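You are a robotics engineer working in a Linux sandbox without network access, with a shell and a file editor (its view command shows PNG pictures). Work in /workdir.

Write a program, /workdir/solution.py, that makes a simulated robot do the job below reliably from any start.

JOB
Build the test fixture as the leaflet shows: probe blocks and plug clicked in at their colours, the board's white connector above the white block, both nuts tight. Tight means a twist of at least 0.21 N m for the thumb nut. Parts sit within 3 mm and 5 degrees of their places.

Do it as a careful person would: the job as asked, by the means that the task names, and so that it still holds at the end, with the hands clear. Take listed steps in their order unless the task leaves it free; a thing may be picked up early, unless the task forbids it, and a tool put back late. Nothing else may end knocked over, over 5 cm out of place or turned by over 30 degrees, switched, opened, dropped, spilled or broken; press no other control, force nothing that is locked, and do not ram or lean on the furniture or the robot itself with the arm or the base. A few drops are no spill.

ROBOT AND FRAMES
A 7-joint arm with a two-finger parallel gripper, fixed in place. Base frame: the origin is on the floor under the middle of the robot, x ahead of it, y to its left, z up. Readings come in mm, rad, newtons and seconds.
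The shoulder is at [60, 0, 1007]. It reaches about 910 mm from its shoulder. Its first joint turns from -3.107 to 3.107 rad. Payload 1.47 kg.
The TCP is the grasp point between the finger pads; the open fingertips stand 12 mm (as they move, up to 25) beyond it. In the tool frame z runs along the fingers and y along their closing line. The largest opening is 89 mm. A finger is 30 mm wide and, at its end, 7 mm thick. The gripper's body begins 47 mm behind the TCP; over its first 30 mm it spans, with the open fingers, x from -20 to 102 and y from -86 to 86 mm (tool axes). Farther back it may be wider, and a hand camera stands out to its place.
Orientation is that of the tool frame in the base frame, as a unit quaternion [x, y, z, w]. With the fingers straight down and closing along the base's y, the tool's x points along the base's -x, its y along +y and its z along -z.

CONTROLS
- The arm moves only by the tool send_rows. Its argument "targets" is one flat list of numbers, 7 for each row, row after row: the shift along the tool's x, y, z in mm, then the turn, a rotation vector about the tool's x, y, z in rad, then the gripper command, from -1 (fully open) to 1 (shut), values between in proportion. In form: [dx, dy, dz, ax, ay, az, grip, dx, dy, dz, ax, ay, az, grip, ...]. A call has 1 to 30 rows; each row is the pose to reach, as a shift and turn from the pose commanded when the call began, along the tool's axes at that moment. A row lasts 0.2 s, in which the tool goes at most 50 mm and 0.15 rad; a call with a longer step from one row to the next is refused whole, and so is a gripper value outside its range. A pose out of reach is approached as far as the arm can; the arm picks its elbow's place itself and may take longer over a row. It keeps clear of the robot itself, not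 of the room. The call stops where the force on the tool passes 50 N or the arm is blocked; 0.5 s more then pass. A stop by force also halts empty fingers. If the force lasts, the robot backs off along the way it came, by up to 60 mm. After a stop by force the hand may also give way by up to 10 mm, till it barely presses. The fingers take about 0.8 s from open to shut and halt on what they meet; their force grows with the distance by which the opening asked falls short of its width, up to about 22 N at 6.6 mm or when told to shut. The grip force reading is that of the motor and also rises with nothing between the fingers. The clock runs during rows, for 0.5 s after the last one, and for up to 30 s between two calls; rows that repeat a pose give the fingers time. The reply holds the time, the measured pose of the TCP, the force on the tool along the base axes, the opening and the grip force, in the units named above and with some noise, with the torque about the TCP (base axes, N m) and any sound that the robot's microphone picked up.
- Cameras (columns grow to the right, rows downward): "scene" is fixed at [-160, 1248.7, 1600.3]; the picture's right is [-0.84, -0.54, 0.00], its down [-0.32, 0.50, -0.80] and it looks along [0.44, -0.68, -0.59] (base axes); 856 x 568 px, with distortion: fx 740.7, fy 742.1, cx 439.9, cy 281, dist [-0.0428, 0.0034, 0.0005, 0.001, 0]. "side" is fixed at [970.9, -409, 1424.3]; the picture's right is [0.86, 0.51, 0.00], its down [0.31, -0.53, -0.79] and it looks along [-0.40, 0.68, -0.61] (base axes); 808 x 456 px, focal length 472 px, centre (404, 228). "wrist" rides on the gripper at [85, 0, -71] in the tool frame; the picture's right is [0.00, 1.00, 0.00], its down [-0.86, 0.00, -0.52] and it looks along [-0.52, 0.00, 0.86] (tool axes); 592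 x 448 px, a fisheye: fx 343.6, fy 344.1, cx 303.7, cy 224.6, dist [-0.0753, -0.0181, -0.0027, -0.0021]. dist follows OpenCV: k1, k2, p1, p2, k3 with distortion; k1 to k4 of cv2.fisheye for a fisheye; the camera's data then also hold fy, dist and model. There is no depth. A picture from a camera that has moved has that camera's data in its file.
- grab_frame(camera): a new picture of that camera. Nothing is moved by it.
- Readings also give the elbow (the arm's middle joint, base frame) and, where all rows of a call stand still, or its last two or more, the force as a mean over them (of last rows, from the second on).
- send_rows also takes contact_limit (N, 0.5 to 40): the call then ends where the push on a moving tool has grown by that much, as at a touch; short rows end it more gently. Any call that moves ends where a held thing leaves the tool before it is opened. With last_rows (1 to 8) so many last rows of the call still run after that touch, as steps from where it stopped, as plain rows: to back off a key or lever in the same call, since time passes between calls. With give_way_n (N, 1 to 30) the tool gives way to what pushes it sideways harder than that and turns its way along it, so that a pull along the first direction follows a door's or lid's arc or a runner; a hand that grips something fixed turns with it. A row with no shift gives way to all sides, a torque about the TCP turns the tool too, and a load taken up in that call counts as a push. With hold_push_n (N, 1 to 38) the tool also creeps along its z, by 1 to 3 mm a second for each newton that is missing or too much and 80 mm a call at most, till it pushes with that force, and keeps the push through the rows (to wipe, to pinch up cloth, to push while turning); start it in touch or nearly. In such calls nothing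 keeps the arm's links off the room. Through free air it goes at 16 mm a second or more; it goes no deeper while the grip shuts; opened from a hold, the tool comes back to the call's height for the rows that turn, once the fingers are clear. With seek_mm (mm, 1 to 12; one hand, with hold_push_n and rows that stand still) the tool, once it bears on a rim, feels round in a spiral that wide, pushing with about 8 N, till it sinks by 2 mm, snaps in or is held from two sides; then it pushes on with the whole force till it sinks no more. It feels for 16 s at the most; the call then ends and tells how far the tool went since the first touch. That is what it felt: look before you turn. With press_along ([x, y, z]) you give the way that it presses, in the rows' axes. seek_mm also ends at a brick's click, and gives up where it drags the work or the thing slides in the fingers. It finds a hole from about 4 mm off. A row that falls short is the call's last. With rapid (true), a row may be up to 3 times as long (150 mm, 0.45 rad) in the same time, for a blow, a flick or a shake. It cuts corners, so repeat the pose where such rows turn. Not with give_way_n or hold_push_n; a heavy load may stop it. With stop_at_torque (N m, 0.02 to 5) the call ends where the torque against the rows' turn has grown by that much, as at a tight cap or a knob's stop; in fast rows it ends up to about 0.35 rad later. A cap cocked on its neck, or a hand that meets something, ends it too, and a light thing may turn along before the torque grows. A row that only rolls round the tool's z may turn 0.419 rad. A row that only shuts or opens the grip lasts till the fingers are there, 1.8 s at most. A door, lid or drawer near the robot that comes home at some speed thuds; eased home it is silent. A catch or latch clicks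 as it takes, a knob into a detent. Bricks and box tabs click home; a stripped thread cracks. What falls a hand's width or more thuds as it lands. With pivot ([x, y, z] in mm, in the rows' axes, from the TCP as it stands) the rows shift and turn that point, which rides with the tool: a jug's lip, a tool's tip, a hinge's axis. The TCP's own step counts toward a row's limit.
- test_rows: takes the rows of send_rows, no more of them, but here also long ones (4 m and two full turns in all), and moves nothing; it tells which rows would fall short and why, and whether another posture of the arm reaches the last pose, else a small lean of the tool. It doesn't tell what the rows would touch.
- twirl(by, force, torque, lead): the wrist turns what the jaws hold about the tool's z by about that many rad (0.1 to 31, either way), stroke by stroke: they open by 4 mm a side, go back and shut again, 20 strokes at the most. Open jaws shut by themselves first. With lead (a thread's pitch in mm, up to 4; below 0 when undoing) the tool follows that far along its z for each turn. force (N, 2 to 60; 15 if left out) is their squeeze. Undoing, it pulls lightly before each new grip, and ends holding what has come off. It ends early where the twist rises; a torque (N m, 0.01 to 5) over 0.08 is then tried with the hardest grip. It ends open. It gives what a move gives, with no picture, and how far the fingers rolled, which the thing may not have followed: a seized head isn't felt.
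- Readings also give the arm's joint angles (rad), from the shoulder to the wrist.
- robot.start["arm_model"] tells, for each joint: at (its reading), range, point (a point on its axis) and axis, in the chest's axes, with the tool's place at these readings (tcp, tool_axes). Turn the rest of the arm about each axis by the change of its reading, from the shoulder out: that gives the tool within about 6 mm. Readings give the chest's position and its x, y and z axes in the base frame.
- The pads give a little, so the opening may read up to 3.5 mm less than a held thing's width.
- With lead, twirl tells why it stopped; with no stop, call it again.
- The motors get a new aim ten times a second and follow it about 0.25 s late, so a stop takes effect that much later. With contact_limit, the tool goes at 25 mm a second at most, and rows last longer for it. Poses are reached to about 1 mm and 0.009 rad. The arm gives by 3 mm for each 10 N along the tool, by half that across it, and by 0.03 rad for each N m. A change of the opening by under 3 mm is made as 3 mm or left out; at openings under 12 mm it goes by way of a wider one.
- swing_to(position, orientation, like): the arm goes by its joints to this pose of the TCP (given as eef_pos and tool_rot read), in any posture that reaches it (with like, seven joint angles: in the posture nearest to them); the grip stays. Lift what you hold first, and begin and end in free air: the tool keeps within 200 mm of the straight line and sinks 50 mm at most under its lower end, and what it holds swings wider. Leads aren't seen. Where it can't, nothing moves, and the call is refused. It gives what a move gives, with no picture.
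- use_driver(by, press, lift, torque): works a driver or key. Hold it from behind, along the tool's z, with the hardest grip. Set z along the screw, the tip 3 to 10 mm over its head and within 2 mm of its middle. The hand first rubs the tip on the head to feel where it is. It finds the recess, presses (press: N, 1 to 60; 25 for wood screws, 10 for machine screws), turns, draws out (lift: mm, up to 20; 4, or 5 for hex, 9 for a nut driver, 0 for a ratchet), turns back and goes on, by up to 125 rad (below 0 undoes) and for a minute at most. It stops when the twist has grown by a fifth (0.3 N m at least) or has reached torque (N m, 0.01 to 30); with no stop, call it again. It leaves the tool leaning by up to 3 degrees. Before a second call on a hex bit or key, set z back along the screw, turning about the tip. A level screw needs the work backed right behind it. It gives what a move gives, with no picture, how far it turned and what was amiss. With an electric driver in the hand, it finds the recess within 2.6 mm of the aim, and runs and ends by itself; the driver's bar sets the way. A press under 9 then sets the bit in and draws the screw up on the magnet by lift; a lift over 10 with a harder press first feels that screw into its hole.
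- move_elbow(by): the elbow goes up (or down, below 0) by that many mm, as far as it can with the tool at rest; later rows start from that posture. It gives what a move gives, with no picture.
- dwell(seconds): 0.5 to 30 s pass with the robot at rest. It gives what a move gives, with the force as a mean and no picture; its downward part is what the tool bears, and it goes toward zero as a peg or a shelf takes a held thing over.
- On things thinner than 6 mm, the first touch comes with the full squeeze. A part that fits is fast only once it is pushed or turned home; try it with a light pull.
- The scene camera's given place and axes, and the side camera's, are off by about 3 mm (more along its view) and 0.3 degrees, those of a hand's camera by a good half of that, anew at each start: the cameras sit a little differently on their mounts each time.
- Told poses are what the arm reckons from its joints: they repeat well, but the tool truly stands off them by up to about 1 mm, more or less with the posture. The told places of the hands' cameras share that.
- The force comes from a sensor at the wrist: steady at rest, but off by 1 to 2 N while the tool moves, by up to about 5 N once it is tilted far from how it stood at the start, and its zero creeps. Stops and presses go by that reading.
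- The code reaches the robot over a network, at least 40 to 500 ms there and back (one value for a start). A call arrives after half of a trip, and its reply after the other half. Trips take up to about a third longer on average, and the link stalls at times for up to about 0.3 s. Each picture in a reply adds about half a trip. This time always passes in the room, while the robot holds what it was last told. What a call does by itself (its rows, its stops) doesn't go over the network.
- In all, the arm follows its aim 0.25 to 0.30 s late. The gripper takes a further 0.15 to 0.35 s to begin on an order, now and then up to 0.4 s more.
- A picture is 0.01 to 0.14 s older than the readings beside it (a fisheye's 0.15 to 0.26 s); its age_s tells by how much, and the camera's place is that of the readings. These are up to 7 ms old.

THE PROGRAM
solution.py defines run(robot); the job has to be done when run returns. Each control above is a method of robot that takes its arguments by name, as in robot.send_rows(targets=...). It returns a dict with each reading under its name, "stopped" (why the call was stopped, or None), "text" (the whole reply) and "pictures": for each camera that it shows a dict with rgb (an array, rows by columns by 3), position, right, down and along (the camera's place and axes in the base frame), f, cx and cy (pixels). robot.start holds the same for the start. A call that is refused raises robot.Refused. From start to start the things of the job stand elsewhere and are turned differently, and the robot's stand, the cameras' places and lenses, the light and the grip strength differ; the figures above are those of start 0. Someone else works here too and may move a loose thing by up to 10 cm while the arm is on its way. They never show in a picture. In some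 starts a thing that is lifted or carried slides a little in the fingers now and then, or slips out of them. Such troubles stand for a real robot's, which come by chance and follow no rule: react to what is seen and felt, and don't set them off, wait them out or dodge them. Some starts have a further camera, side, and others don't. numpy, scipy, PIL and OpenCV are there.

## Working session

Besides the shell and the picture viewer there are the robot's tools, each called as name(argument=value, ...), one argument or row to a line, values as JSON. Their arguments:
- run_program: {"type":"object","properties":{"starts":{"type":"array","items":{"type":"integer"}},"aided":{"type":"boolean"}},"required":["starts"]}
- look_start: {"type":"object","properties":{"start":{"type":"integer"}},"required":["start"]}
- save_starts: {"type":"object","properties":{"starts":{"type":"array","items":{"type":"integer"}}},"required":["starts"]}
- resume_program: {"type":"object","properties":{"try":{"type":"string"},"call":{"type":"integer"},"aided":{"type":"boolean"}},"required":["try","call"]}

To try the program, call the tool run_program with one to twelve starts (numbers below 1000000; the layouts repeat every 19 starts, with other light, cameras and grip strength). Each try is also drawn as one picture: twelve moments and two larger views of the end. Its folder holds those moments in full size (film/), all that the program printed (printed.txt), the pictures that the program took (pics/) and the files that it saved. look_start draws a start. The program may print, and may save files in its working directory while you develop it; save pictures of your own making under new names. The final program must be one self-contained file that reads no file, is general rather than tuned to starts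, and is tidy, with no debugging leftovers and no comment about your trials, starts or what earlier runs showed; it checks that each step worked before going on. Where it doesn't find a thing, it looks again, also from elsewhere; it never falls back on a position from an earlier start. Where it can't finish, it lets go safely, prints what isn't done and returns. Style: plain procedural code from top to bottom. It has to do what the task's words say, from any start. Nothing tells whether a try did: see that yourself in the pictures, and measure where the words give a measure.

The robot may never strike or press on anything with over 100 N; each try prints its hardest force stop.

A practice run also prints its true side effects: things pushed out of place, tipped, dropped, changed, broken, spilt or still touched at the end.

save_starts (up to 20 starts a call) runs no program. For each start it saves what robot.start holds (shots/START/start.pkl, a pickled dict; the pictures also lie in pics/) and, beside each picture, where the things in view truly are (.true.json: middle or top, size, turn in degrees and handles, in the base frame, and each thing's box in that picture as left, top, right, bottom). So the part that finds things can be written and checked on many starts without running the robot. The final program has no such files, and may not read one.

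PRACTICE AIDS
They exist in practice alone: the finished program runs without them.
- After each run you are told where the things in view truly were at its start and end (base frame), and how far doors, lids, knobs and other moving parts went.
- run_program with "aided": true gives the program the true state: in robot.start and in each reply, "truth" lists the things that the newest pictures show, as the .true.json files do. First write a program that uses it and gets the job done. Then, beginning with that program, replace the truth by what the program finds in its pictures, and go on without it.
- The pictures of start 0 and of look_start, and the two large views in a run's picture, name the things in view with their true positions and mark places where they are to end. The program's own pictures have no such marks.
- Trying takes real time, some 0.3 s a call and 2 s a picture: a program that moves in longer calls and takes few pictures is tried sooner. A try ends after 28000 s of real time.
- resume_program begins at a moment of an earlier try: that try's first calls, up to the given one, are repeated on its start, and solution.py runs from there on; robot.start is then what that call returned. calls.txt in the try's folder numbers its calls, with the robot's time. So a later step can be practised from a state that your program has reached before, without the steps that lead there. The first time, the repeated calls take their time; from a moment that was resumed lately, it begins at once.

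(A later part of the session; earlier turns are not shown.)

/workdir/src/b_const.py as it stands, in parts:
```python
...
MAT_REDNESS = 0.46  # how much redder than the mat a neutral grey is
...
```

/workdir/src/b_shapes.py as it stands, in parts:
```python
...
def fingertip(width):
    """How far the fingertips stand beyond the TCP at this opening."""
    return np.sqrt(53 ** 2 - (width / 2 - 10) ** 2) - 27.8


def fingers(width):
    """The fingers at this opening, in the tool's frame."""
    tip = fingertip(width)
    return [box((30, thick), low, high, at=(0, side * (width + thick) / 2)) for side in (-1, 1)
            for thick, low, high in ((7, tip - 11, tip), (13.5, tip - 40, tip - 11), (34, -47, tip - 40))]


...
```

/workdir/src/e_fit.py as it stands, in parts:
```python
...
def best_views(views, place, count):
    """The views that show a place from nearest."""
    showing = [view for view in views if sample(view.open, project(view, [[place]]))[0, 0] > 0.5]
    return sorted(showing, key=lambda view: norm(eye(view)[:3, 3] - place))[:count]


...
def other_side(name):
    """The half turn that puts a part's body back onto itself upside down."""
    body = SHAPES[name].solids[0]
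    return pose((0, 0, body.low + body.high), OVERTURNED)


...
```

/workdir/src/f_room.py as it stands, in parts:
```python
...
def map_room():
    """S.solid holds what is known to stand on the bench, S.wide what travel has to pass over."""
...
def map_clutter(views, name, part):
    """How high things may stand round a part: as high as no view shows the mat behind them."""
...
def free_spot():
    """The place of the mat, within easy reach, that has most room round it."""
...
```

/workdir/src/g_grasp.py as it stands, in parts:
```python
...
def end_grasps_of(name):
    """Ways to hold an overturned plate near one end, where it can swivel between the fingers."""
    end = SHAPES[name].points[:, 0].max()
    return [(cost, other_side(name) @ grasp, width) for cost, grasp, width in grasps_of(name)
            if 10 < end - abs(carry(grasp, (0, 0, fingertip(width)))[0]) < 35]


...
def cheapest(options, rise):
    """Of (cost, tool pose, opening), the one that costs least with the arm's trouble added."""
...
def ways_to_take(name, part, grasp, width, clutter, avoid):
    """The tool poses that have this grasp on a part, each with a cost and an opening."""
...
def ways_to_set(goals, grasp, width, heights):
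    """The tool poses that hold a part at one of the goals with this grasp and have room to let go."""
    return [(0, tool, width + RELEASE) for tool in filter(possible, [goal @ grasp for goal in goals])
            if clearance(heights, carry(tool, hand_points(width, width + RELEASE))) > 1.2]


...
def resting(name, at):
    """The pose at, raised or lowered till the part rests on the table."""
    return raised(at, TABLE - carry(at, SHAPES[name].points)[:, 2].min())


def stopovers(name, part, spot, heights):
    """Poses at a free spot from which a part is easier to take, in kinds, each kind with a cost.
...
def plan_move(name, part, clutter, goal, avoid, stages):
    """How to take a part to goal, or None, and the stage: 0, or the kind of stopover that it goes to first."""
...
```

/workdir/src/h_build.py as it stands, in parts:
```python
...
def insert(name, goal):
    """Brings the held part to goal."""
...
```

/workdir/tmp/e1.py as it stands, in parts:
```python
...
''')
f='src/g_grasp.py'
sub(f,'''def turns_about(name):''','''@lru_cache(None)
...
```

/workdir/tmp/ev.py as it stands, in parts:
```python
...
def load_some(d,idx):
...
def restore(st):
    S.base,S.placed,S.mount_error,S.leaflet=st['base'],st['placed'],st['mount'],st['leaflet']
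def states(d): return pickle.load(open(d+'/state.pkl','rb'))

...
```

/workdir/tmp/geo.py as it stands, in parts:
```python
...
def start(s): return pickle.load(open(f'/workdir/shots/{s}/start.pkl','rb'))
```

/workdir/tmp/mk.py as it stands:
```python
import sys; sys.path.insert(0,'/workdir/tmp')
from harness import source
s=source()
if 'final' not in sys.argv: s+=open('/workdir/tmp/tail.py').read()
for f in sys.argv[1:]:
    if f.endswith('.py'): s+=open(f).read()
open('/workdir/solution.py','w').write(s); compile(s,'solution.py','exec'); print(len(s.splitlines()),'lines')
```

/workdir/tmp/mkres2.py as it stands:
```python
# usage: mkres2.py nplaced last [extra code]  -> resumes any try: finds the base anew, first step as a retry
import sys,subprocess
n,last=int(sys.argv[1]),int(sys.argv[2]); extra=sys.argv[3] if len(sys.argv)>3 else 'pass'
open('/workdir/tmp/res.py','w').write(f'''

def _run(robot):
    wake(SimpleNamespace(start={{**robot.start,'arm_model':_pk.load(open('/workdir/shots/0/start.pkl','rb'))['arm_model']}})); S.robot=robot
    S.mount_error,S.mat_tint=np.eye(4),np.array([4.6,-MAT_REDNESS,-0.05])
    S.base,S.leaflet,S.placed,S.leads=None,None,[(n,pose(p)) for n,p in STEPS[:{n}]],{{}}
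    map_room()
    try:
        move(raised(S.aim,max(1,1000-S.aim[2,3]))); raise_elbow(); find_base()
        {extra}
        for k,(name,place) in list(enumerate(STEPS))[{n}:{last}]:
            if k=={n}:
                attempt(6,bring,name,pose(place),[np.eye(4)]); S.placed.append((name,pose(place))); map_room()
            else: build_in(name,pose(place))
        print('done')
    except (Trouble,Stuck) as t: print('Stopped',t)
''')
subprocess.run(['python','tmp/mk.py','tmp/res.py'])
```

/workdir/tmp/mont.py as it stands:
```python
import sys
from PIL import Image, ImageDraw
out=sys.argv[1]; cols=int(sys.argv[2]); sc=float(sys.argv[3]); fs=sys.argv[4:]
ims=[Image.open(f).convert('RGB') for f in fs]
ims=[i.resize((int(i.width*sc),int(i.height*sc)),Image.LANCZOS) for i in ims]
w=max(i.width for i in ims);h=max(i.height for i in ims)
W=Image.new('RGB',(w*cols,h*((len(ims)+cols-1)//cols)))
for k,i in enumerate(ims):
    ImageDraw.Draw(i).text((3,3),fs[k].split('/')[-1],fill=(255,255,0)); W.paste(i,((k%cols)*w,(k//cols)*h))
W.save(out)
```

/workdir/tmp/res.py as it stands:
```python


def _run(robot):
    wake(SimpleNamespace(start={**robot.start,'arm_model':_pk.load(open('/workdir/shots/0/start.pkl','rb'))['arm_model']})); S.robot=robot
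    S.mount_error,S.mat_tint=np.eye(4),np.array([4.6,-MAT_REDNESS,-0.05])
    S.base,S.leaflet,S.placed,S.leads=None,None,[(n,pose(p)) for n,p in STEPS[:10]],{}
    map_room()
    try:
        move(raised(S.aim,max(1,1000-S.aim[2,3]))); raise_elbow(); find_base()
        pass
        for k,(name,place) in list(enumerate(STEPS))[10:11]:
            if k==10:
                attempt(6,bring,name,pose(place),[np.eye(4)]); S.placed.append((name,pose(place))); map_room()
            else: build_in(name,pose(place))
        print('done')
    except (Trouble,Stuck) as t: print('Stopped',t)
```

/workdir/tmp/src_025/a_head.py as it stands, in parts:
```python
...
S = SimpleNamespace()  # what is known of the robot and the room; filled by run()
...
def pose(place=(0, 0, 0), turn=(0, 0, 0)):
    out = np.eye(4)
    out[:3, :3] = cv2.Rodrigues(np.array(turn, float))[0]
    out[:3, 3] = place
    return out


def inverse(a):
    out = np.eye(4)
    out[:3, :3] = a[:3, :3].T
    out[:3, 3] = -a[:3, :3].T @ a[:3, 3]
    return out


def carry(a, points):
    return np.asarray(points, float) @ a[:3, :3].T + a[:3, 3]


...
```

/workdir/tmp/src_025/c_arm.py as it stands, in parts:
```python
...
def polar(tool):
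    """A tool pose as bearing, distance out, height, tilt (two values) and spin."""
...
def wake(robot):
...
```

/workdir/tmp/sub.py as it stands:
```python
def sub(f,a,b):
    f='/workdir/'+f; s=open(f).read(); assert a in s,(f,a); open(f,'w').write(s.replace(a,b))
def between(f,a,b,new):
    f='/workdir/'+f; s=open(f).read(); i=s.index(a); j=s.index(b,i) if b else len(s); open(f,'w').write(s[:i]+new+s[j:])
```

```bash
cd /workdir; cat runs/026_start129/log.txt | cut -c1-200; python tmp/mont.py tmp/v.png 3 0.6 runs/026_start129/film/0[5-9]*.png runs/026_start129/film/1*.png
```

```text
[33 738s] survey 10
[49 771s] base 0.70 [477.53 385.73 772.  ] err [-0.47 -0.27  0.  ] tilt 0/0 dyaw -0.1 leaflet [645.03 446.59]
[55 782s] look [478. 386.] 2
[61 789s] look [625. 284.] 2
[61 789s] located board [625.08 283.68 751.84] err [-0.92 -0.32 -0.16] tilt 180/180 dyaw 0.1 fallen
[61 789s] plan None
[95 833s] survey 10
[95 833s] free spot [ 62. 598. 740.]
[95 833s] plan cost 8.2 w 50/66 tip [-60.    0.   -2.5] lean 135 spin 0.7 t 0.4
[95 833s] plan None
[95 833s] STAGE 1
[103 844s] refit [ 0.06  0.03 -0.09] err [-0.87 -0.3  -0.24] tilt 180/180 dyaw 0.1 hover 0.91
[105 849s]   feel left 0.1  F [-0.2 -0.7  0.3] w 65.9  
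[107 852s] taken F [ 0.2 -0.9 -0.7] w 50.0  
[112 867s]   feel left 5.3 part [-376.25  338.86   57.5 ] F [1.1 0.  1.6] w 50.0 stopped in row 14: the force on the tool changed by as much as was asked; the commanded po 
[113 872s] !! LAID F [1.7 0.3 1.6] w 50.0   [  1.46 619.75 801.8   -0.01   0.    -1.2 ]
[117 877s] set down
[124 886s] look [ 11. 584.] 2
[130 895s] look [ 84. 603.] 2
[130 895s] located board [ 84.24 602.92 752.01] err [-0.76 -1.08  0.01] tilt 0/0 dyaw -0.3 fallen
[130 895s] plan cost 1.8 w 22/38 tip [ 0.   0.  -4.5] lean 0 spin 0.3 t 0.1
[137 904s] refit [ 0.07  0.15 -0.13] err [-0.69 -0.93 -0.13] tilt 0/0 dyaw -0.3 hover 0.68
[139 908s]   feel left -0.1  F [ 0.1 -0.2 -0.1] w 38.2  
[141 911s] taken F [ 0.2 -0.2 -1.2] w 22.0  
[145 919s] inhand err [-0.47  0.83  0.37] tilt 0/0 dyaw -0.0 
[151 929s]   feel left 0.5 part [ 0.17  0.25 51.97] F [ 0.3 -0.3  0.1] w 22.0 stopped in row 8: the force on the tool changed by as much as was asked; the commanded pos 
[157 935s] seen 0.63 [-0.1  -0.32  0.05] [-0.    0.   -0.01] err [-0.47 -0.27  0.  ] tilt 0/0 dyaw 0.9 
```

```bash
cd /workdir; grep -h "== done black" runs/023_start{97,98,106,107,111,113}/log.txt; grep -n "^49[3-8] " runs/023_start97/calls.txt; python tmp/mkres2.py 13 14 "_loc=locate; globals()['locate']=lambda n,fallen:(globals().__setitem__('locate',_loc),(lambda r:(r[0]@other_side(n),r[1]))(_loc(n,False)))[1]"
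```

```text
[459 674s] == done black spacer
[493 722s] == done black spacer
[497 880s] == done black spacer
[532 933s] == done black spacer
[483 734s] == done black spacer
[518 783s] == done black spacer
[486 803s] == done black spacer
[518 852s] == done black spacer
[489 876s] == done black spacer
[520 928s] == done black spacer
[475 744s] == done black spacer
[509 795s] == done black spacer
493:493 721.7 s grab_frame
494:494 725.5 s send_rows
495:495 726.5 s send_rows
496:496 726.5 s grab_frame
497:497 728.2 s send_rows
498:498 729.3 s send_rows
1611 lines
```

resume_program(
  try="runs/023_start97",
  call=492,
  aided=true,
)

```text
start 97: the program ran to its end; ended at 1390 s after 491 calls; force stops 0; side effects: none; picture: runs/027_start97/film.png
truly, at the start (base frame, mm): fixture base middle [525.0, 343.0, 805.0], turned 73.0 degrees; brown carrier plate middle [665.0, 114.0, 756.0], turned -45.0 degrees; sample board middle [757.0, 225.0, 758.0], turned 34.0 degrees; clear pressure plate middle [326.0, 633.0, 757.0], turned -45.0 degrees; short brass spacer middle [154.0, 596.0, 751.0], turned 78.0 degrees; long black spacer middle [427.0, 654.0, 760.0], turned 41.0 degrees; locating pin middle [307.0, 440.0, 752.0], turned 102.0 degrees; short brass spacer middle [230.0, 391.0, 751.0], turned -71.0 degrees; long black spacer middle [242.0, 280.0, 760.0], turned 144.0 degrees; locating pin middle [143.0, 637.0, 752.0], turned -170.0 degrees; red probe block middle [135.0, 427.0, 759.0], turned -67.0 degrees; yellow probe block middle [270.0, 338.0, 759.0], turned 60.0 degrees; blue probe block middle [96.0, 671.0, 759.0], turned 102.0 degrees; white probe block middle [354.0, 413.0, 759.0], turned -33.0 degrees; orange coding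 plug middle [440.0, 137.0, 753.0], turned 123.0 degrees; thumb nut middle [571.0, 13.0, 748.0], turned -2.0 degrees
truly, at the end (base frame, mm): fixture base middle [525.0, 343.0, 805.0], turned 73.0 degrees; brown carrier plate middle [526.0, 343.0, 798.0], turned 72.0 degrees; sample board middle [525.0, 343.0, 824.0], turned 73.0 degrees; clear pressure plate middle [164.0, 490.0, 760.0], turned 89.0 degrees; short brass spacer middle [494.0, 240.0, 783.0], turned 42.0 degrees; long black spacer middle [558.0, 447.0, 822.0], turned 21.0 degrees; locating pin middle [550.0, 421.0, 807.0], turned 114.0 degrees; short brass spacer middle [558.0, 446.0, 783.0], turned -14.0 degrees; long black spacer middle [493.0, 240.0, 822.0], turned 111.0 degrees; locating pin middle [501.0, 265.0, 807.0], turned -172.0 degrees; red probe block middle [510.0, 294.0, 793.0], turned -107.0 degrees; yellow probe block middle [520.0, 327.0, 793.0], turned 72.0 degrees; blue probe block middle [530.0, 359.0, 793.0], turned -108.0 degrees; white probe block middle [541.0, 392.0, 793.0], turned -107.0 degrees; orange coding plug middle [543.0, 245.0, 787.0], turned 72.0 degrees; thumb nut middle [571.0, 13.0, 748.0], turned -2.0 degrees
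the clear plate could not be gripped where it lay; trying again
the clear plate could not be gripped where it lay; trying again
the clear plate could not be gripped where it lay; trying again
the clear plate could not be gripped where it lay; trying again
the clear plate could not be gripped where it lay; trying again
Stopped the clear plate could not be gripped where it lay
calls 491 pics 134 time 1390.2 real 629
```

```bash
cd /workdir; cat runs/027_start97/log.txt | cut -c1-200 | head -60
```

```text
[31 756s] survey 9
[46 787s] base 0.64 [525.49 342.78 772.  ] err [ 0.49 -0.22  0.  ] tilt 0/0 dyaw -0.4 leaflet [668.08 475.86]
[53 798s] look [525. 343.] 2
[59 806s] look [326. 633.] 2
[59 806s] located clear plate [325.83 632.92 756.94] err [-0.17 -0.08 -0.06] tilt 0/0 dyaw 0.4 
[59 806s] plan None
[90 842s] survey 9
[90 842s] free spot [ 64.1 598.1 740. ]
[90 842s] plan cost 11.5 w 56/72 tip [-90.   -0.   21.5] lean 135 spin 1.3 t 0.3
[90 842s] plan None
[90 842s] STAGE 1
[99 857s] refit [-0.18  0.18 -0.54] err [-0.37  0.18 25.41] tilt 180/0 dyaw 0.3 hover 0.98
[101 861s]   feel left -0.0  F [-0.4  0.1  0.8] w 72.0  
[103 864s] taken F [ 0.3  0.4 -0.8] w 56.1  
[108 878s]   feel left 4.8 part [ 69.86 576.54  75.51] F [ 0.4 -0.3  0.1] w 56.1 stopped in row 14: the force on the tool changed by as much as was asked; the commanded po 
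[109 886s] !! LAID F [ 1.4 -0.6  2.2] w 56.1   [  1.44 622.47 801.1   -0.     0.02  -1.19]
[113 891s] set down
[119 899s] look [ -4. 580.] 2
[125 906s] look [ 76. 599.] 2
[125 906s] located clear plate [ 75.08 598.35 760.29] err [ 0.08 -0.65 -0.71] tilt 178/178 dyaw 0.4 fallen
[125 906s] plan None
[131 914s] look [525. 343.] 2
[162 949s] survey 10
[170 963s] look [ 75. 599.] 2
[170 963s] located clear plate [ 75.19 598.44 760.53] err [ 0.19 -0.56 -0.47] tilt 178/178 dyaw 0.4 fallen
[170 963s] plan None
[202 1001s] survey 9
[202 1001s] free spot [162.1 488.1 740. ]
[202 1001s] plan None
[202 1001s] plan cost 11.0 w 56/72 tip [-90.   -0.   15.5] lean 180 spin -1.4 t 1.1
[202 1001s] STAGE 2
[210 1015s] refit [-0.05 -0.04  0.07] err [ 0.14 -0.6  -0.39] tilt 178/178 dyaw 0.4 hover 0.91
[212 1020s]   feel left -0.3  F [-0.4 -0.3  0.1] w 72.0  
[214 1023s] taken F [ 0.3 -0.3 -1.6] w 56.1  
[218 1032s]   feel left 5.0 part [ 30.76 389.69 -12.59] F [-0.8  0.2  0.9] w 56.1 stopped in row 14: the force on the tool changed by as much as was asked; the commanded po 
[222 1038s] set down
[231 1046s] look [162. 488.] 2
[231 1046s] located clear plate [162.08 488.31 759.59] err [ 0.08 -0.69 -0.41] tilt 178/178 dyaw -0.2 fallen
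[231 1046s] plan None
[262 1082s] survey 9
[262 1082s] free spot [ 36.1 598.1 740. ]
[262 1082s] plan None
[268 1090s] look [525. 343.] 2
[275 1098s] look [ 76. 598.] 2
[283 1108s] look [162. 489.] 2
[283 1108s] located clear plate [162.31 488.63 759.78] err [ 0.31 -0.37 -0.22] tilt 178/178 dyaw -0.2 fallen
[283 1108s] plan None
[315 1144s] survey 9
[315 1144s] free spot [ 36.1 598.1 740. ]
[315 1144s] plan None
[315 1144s] plan None
[319 1156s]   feel left 9.0  F [-0.7 -0.9  0.9] w 0.0 stopped in row 14: the force on the tool changed by as much as was asked; the commanded po 
[321 1162s] !! DRAWN F [-0.7 -0.5  0.1] w 0.0   [207.2 488.6 817.1]
[328 1169s] look [525. 343.] 2
[335 1177s] look [208. 489.] 2
[335 1177s] located clear plate [163.69 490.   759.53] err [-0.31 -0.   -0.47] tilt 178/178 dyaw 0.5 fallen
[335 1177s] plan None
[365 1212s] survey 9
[365 1212s] free spot [ 38.1 600.1 740. ]
[365 1212s] plan None
```

```bash
cd /workdir; python - <<'EOF'
import sys; sys.path.insert(0,'tmp')
from sub import *
sub('src/g_grasp.py','return [(cost, other_side(name) @ grasp, width)','return [(cost / 4, other_side(name) @ grasp, width)')
sub('src/g_grasp.py','where it can swivel between the fingers."""','where it can swivel between the fingers. None is firm."""')
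EOF
cat > tmp/t41.py <<'EOF'
exec(open('/workdir/tmp/ev.py').read())
from geo import start
wake(SimpleNamespace(start=start(0))); survey=lambda s:0
d='runs/027_start97'; S.mat_tint=np.array([4.6,-MAT_REDNESS,-0.05]); S.leads={}
for st in [s for s in states(d) if s['what']=='located'][2:4]:
    restore(st); map_room()
    D=load_some(d,lambda k,m:m['cam']=='wrist' and st['call']-45<m['call']<=st['call']+35)
    S.survey=[x['v'] for x in D if x['tag']=='survey' and x['call']>st['call']]; V=[x['v'] for x in D if x['call']<=st['call']][-2:]
    part=st['part']; cl=map_clutter(V+best_views(S.survey,part[:3,3],3),'clear plate',part)
    t=time.time(); p,k=plan_move('clear plate',part,cl,S.base@pose((0,0,61)),[],2); print(k,p.cost,time.time()-t); print(polar(p.take),polar(p.goal@inverse(p.held)),carry(inverse(p.held),(0,0,fingertip(56))))
EOF
python tmp/t41.py; grep -n "^\(60[3-9]\|61[0-2]\) " runs/027_start97/calls.txt;  python tmp/mkres2.py 13 14
```

```text
2 2.8136877280517627 3.6890642642974854
[  1.7  580.7  764.27  -0.03  -0.01  -1.44] [  1.32 410.86 763.55  -0.    -0.     0.25] [-90.   -0.   15.5]
2 2.8336024074766955 1.9351303577423096
[  1.32 411.17 764.16  -0.02  -0.03   0.25] [  1.47 624.47 763.55   0.    -0.     1.93] [-90.   -0.   15.5]
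603:603 888.4 s send_rows
604:604 890.0 s send_rows
605:605 891.4 s send_rows
606:606 895.2 s send_rows
607:607 896.2 s send_rows
608:608 896.3 s grab_frame
609:609 898.0 s send_rows
610:610 899.0 s send_rows
611:611 899.0 s grab_frame
612:612 901.6 s send_rows
1611 lines
```

```bash
cd /workdir; cat >> tmp/t41.py <<'EOF'
name='clear plate'; spot=free_spot(); H=S.solid; goals=[resting(name,a) for a in stopovers(name,part,spot,H)[0][0]]
for cost,g,w in end_grasps_of(name):
    tip=carry(g,(0,0,fingertip(w))); lean=np.degrees(np.arccos(g[2,2]))
    if 40<lean<70:
        s=ways_to_set(goals,g,w,H); t=ways_to_take(name,part,g,w,cl,[])
        if s and t: print(round(cost,1),tip,round(lean),len(s),[round(x[0],1) for x in t],cheapest(t,70)[0],cheapest(s,125)[0])
EOF
python tmp/t41.py | tail -20
```

```text
2 2.8136877280517627 3.9664413928985596
[  1.7  580.7  764.27  -0.03  -0.01  -1.44] [  1.32 410.86 763.55  -0.    -0.     0.25] [-90.   -0.   15.5]
2 2.8336024074766955 1.9902582168579102
[  1.32 411.17 764.16  -0.02  -0.03   0.25] [  1.47 624.47 763.55   0.    -0.     1.93] [-90.   -0.   15.5]
11.9 [-90.  -0.   5.] 45 15 [np.float64(3.7), np.float64(4.1)] 4.601330318509045 0.04829153371202994
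12.0 [-90.   -0.    3.5] 52 16 [np.float64(10.7), np.float64(11.1)] 11.726795000133468 0.04820485979094645
20.0 [-90.   -0.    3.5] 45 15 [np.float64(3.0), np.float64(3.4)] 3.85140772030127 0.04833119467221545
```

```bash
cd /workdir; sed -i 's#return \[(cost / 4, other_side#return [(cost / 10, other_side#' src/g_grasp.py; python tmp/t41.py | head -4;  python tmp/mkres2.py 13 14
```

```text
1 8.725647319257966 2.7032811641693115
[  1.72 578.91 767.82  -0.81  -0.09  -1.47] [  1.39 488.43 937.57   0.93   0.8   -0.86] [-90.  -0.   5.]
1 9.429079988876838 1.294358253479004
[  1.31 395.96 767.86   0.19  -0.79   0.27] [  1.64 595.29 937.57   1.2    0.24  -1.37] [-90.  -0.   5.]
1611 lines
```

resume_program(
  try="runs/027_start97",
  call=610,
  aided=true,
)

```text
start 97: the program ran to its end; ended at 1133 s after 145 calls; force stops 0; side effects: none; picture: runs/028_start97/film.png
truly, at the start (base frame, mm): fixture base middle [525.0, 343.0, 805.0], turned 73.0 degrees; brown carrier plate middle [665.0, 114.0, 756.0], turned -45.0 degrees; sample board middle [757.0, 225.0, 758.0], turned 34.0 degrees; clear pressure plate middle [326.0, 633.0, 757.0], turned -45.0 degrees; short brass spacer middle [154.0, 596.0, 751.0], turned 78.0 degrees; long black spacer middle [427.0, 654.0, 760.0], turned 41.0 degrees; locating pin middle [307.0, 440.0, 752.0], turned 102.0 degrees; short brass spacer middle [230.0, 391.0, 751.0], turned -71.0 degrees; long black spacer middle [242.0, 280.0, 760.0], turned 144.0 degrees; locating pin middle [143.0, 637.0, 752.0], turned -170.0 degrees; red probe block middle [135.0, 427.0, 759.0], turned -67.0 degrees; yellow probe block middle [270.0, 338.0, 759.0], turned 60.0 degrees; blue probe block middle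 [96.0, 671.0, 759.0], turned 102.0 degrees; white probe block middle [354.0, 413.0, 759.0], turned -33.0 degrees; orange coding plug middle [440.0, 137.0, 753.0], turned 123.0 degrees; thumb nut middle [571.0, 13.0, 748.0], turned -2.0 degrees
truly, at the end (base frame, mm): fixture base middle [525.0, 343.0, 805.0], turned 73.0 degrees; brown carrier plate middle [526.0, 343.0, 798.0], turned 72.0 degrees; sample board middle [525.0, 343.0, 824.0], turned 73.0 degrees; clear pressure plate middle [525.0, 343.0, 833.0], turned -107.0 degrees; short brass spacer middle [494.0, 240.0, 783.0], turned 42.0 degrees; long black spacer middle [558.0, 447.0, 822.0], turned 21.0 degrees; locating pin middle [550.0, 421.0, 807.0], turned 114.0 degrees; long black spacer middle [493.0, 240.0, 822.0], turned 111.0 degrees; red probe block middle [510.0, 294.0, 793.0], turned -107.0 degrees; yellow probe block middle [520.0, 327.0, 793.0], turned 72.0 degrees; blue probe block middle [530.0, 359.0, 793.0], turned -108.0 degrees; white probe block middle [541.0, 392.0, 793.0], turned -107.0 degrees; orange coding plug middle [543.0, 245.0, 787.0], turned 72.0 degrees; thumb nut middle [571.0, 13.0, 748.0], turned -2.0 degrees; thumb nut middle [674.0, 14.0, 748.0], turned 22.0 degrees; leaflet middle [736.0, 541.0, 873.0], turned -45.0 degrees
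done
calls 145 pics 35 time 1133.3 real 235
```

```bash
cd /workdir; cat runs/028_start97/log.txt | cut -c1-200; python tmp/mont.py tmp/v.png 4 0.45 runs/028_start97/film/*.png
```

```text
[29 933s] survey 9
[46 967s] base 0.67 [525.48 342.86 772.  ] err [ 0.48 -0.14  0.  ] tilt 0/0 dyaw -0.4 leaflet [668.08 475.86]
[53 978s] look [525. 343.] 2
[60 990s] look [ 75. 600.] 2
[60 990s] located clear plate [ 75.02 598.55 760.34] err [ 0.02 -0.45 -0.66] tilt 178/178 dyaw 0.4 fallen
[60 990s] plan None
[90 1027s] survey 9
[90 1027s] free spot [162.1 488.1 740. ]
[90 1027s] plan cost 8.9 w 56/72 tip [-90.  -0.   5.] lean 135 spin -1.5 t 1.5
[90 1027s] plan None
[90 1027s] STAGE 1
[98 1042s] refit [ 0.33  0.14 -0.04] err [ 0.35 -0.31 -0.7 ] tilt 179/178 dyaw 0.4 hover 0.96
[100 1046s]   feel left -0.2  F [ 0.  -0.7  0.6] w 72.0  
[102 1049s] taken F [ 0.1  0.1 -0.2] w 56.1  
[106 1061s]   feel left -0.3 part [-21.4  438.52  70.63] F [ 0.  -1.  -1.4] w 56.1  
[107 1069s] !! LAID F [0.8 0.3 1.9] w 56.1   [  1.25 557.52 795.8    0.     0.01  -0.74]
[111 1073s] set down
[117 1080s] look [101. 453.] 2
[117 1080s] located clear plate [135.9  474.16 756.87] err [-0.1   0.16 -0.13] tilt 1/0 dyaw 0.4 fallen
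[117 1080s] plan cost 1.2 w 56/72 tip [0.  0.  1.5] lean 0 spin -0.9 t 0.0
[124 1088s] refit [-0.1   0.02 -0.07] err [-0.2   0.18 -0.2 ] tilt 0/0 dyaw 0.4 hover 0.89
[126 1092s]   feel left -0.2  F [-0.6 -0.5  0.4] w 71.7  
[128 1096s] taken F [-0.3 -0.5 -1. ] w 56.1  
[132 1101s] inhand err [-0.08 -1.04 -0.91] tilt 0/1 dyaw 0.5 
[138 1108s]   feel left 7.0 part [ 0.23  0.24 87.99] F [-0.8 -0.7 -1.4] w 56.1 stopped in row 6: the force on the tool changed by as much as was asked; the commanded pos 
[139 1127s]   press part [-0.26  0.18 59.89] F [0.9 0.5 6.3] w 56.1  
[145 1133s] seen 0.83 [-0.56 -0.57 -0.6 ] [-0. -0.  0.] err [ 0.48 -0.14  0.  ] tilt 0/0 dyaw -0.4 
```

```bash
cd /workdir; python tmp/lint.py; python tmp/mk.py
```

```text
unused []
long []
1595 lines
```

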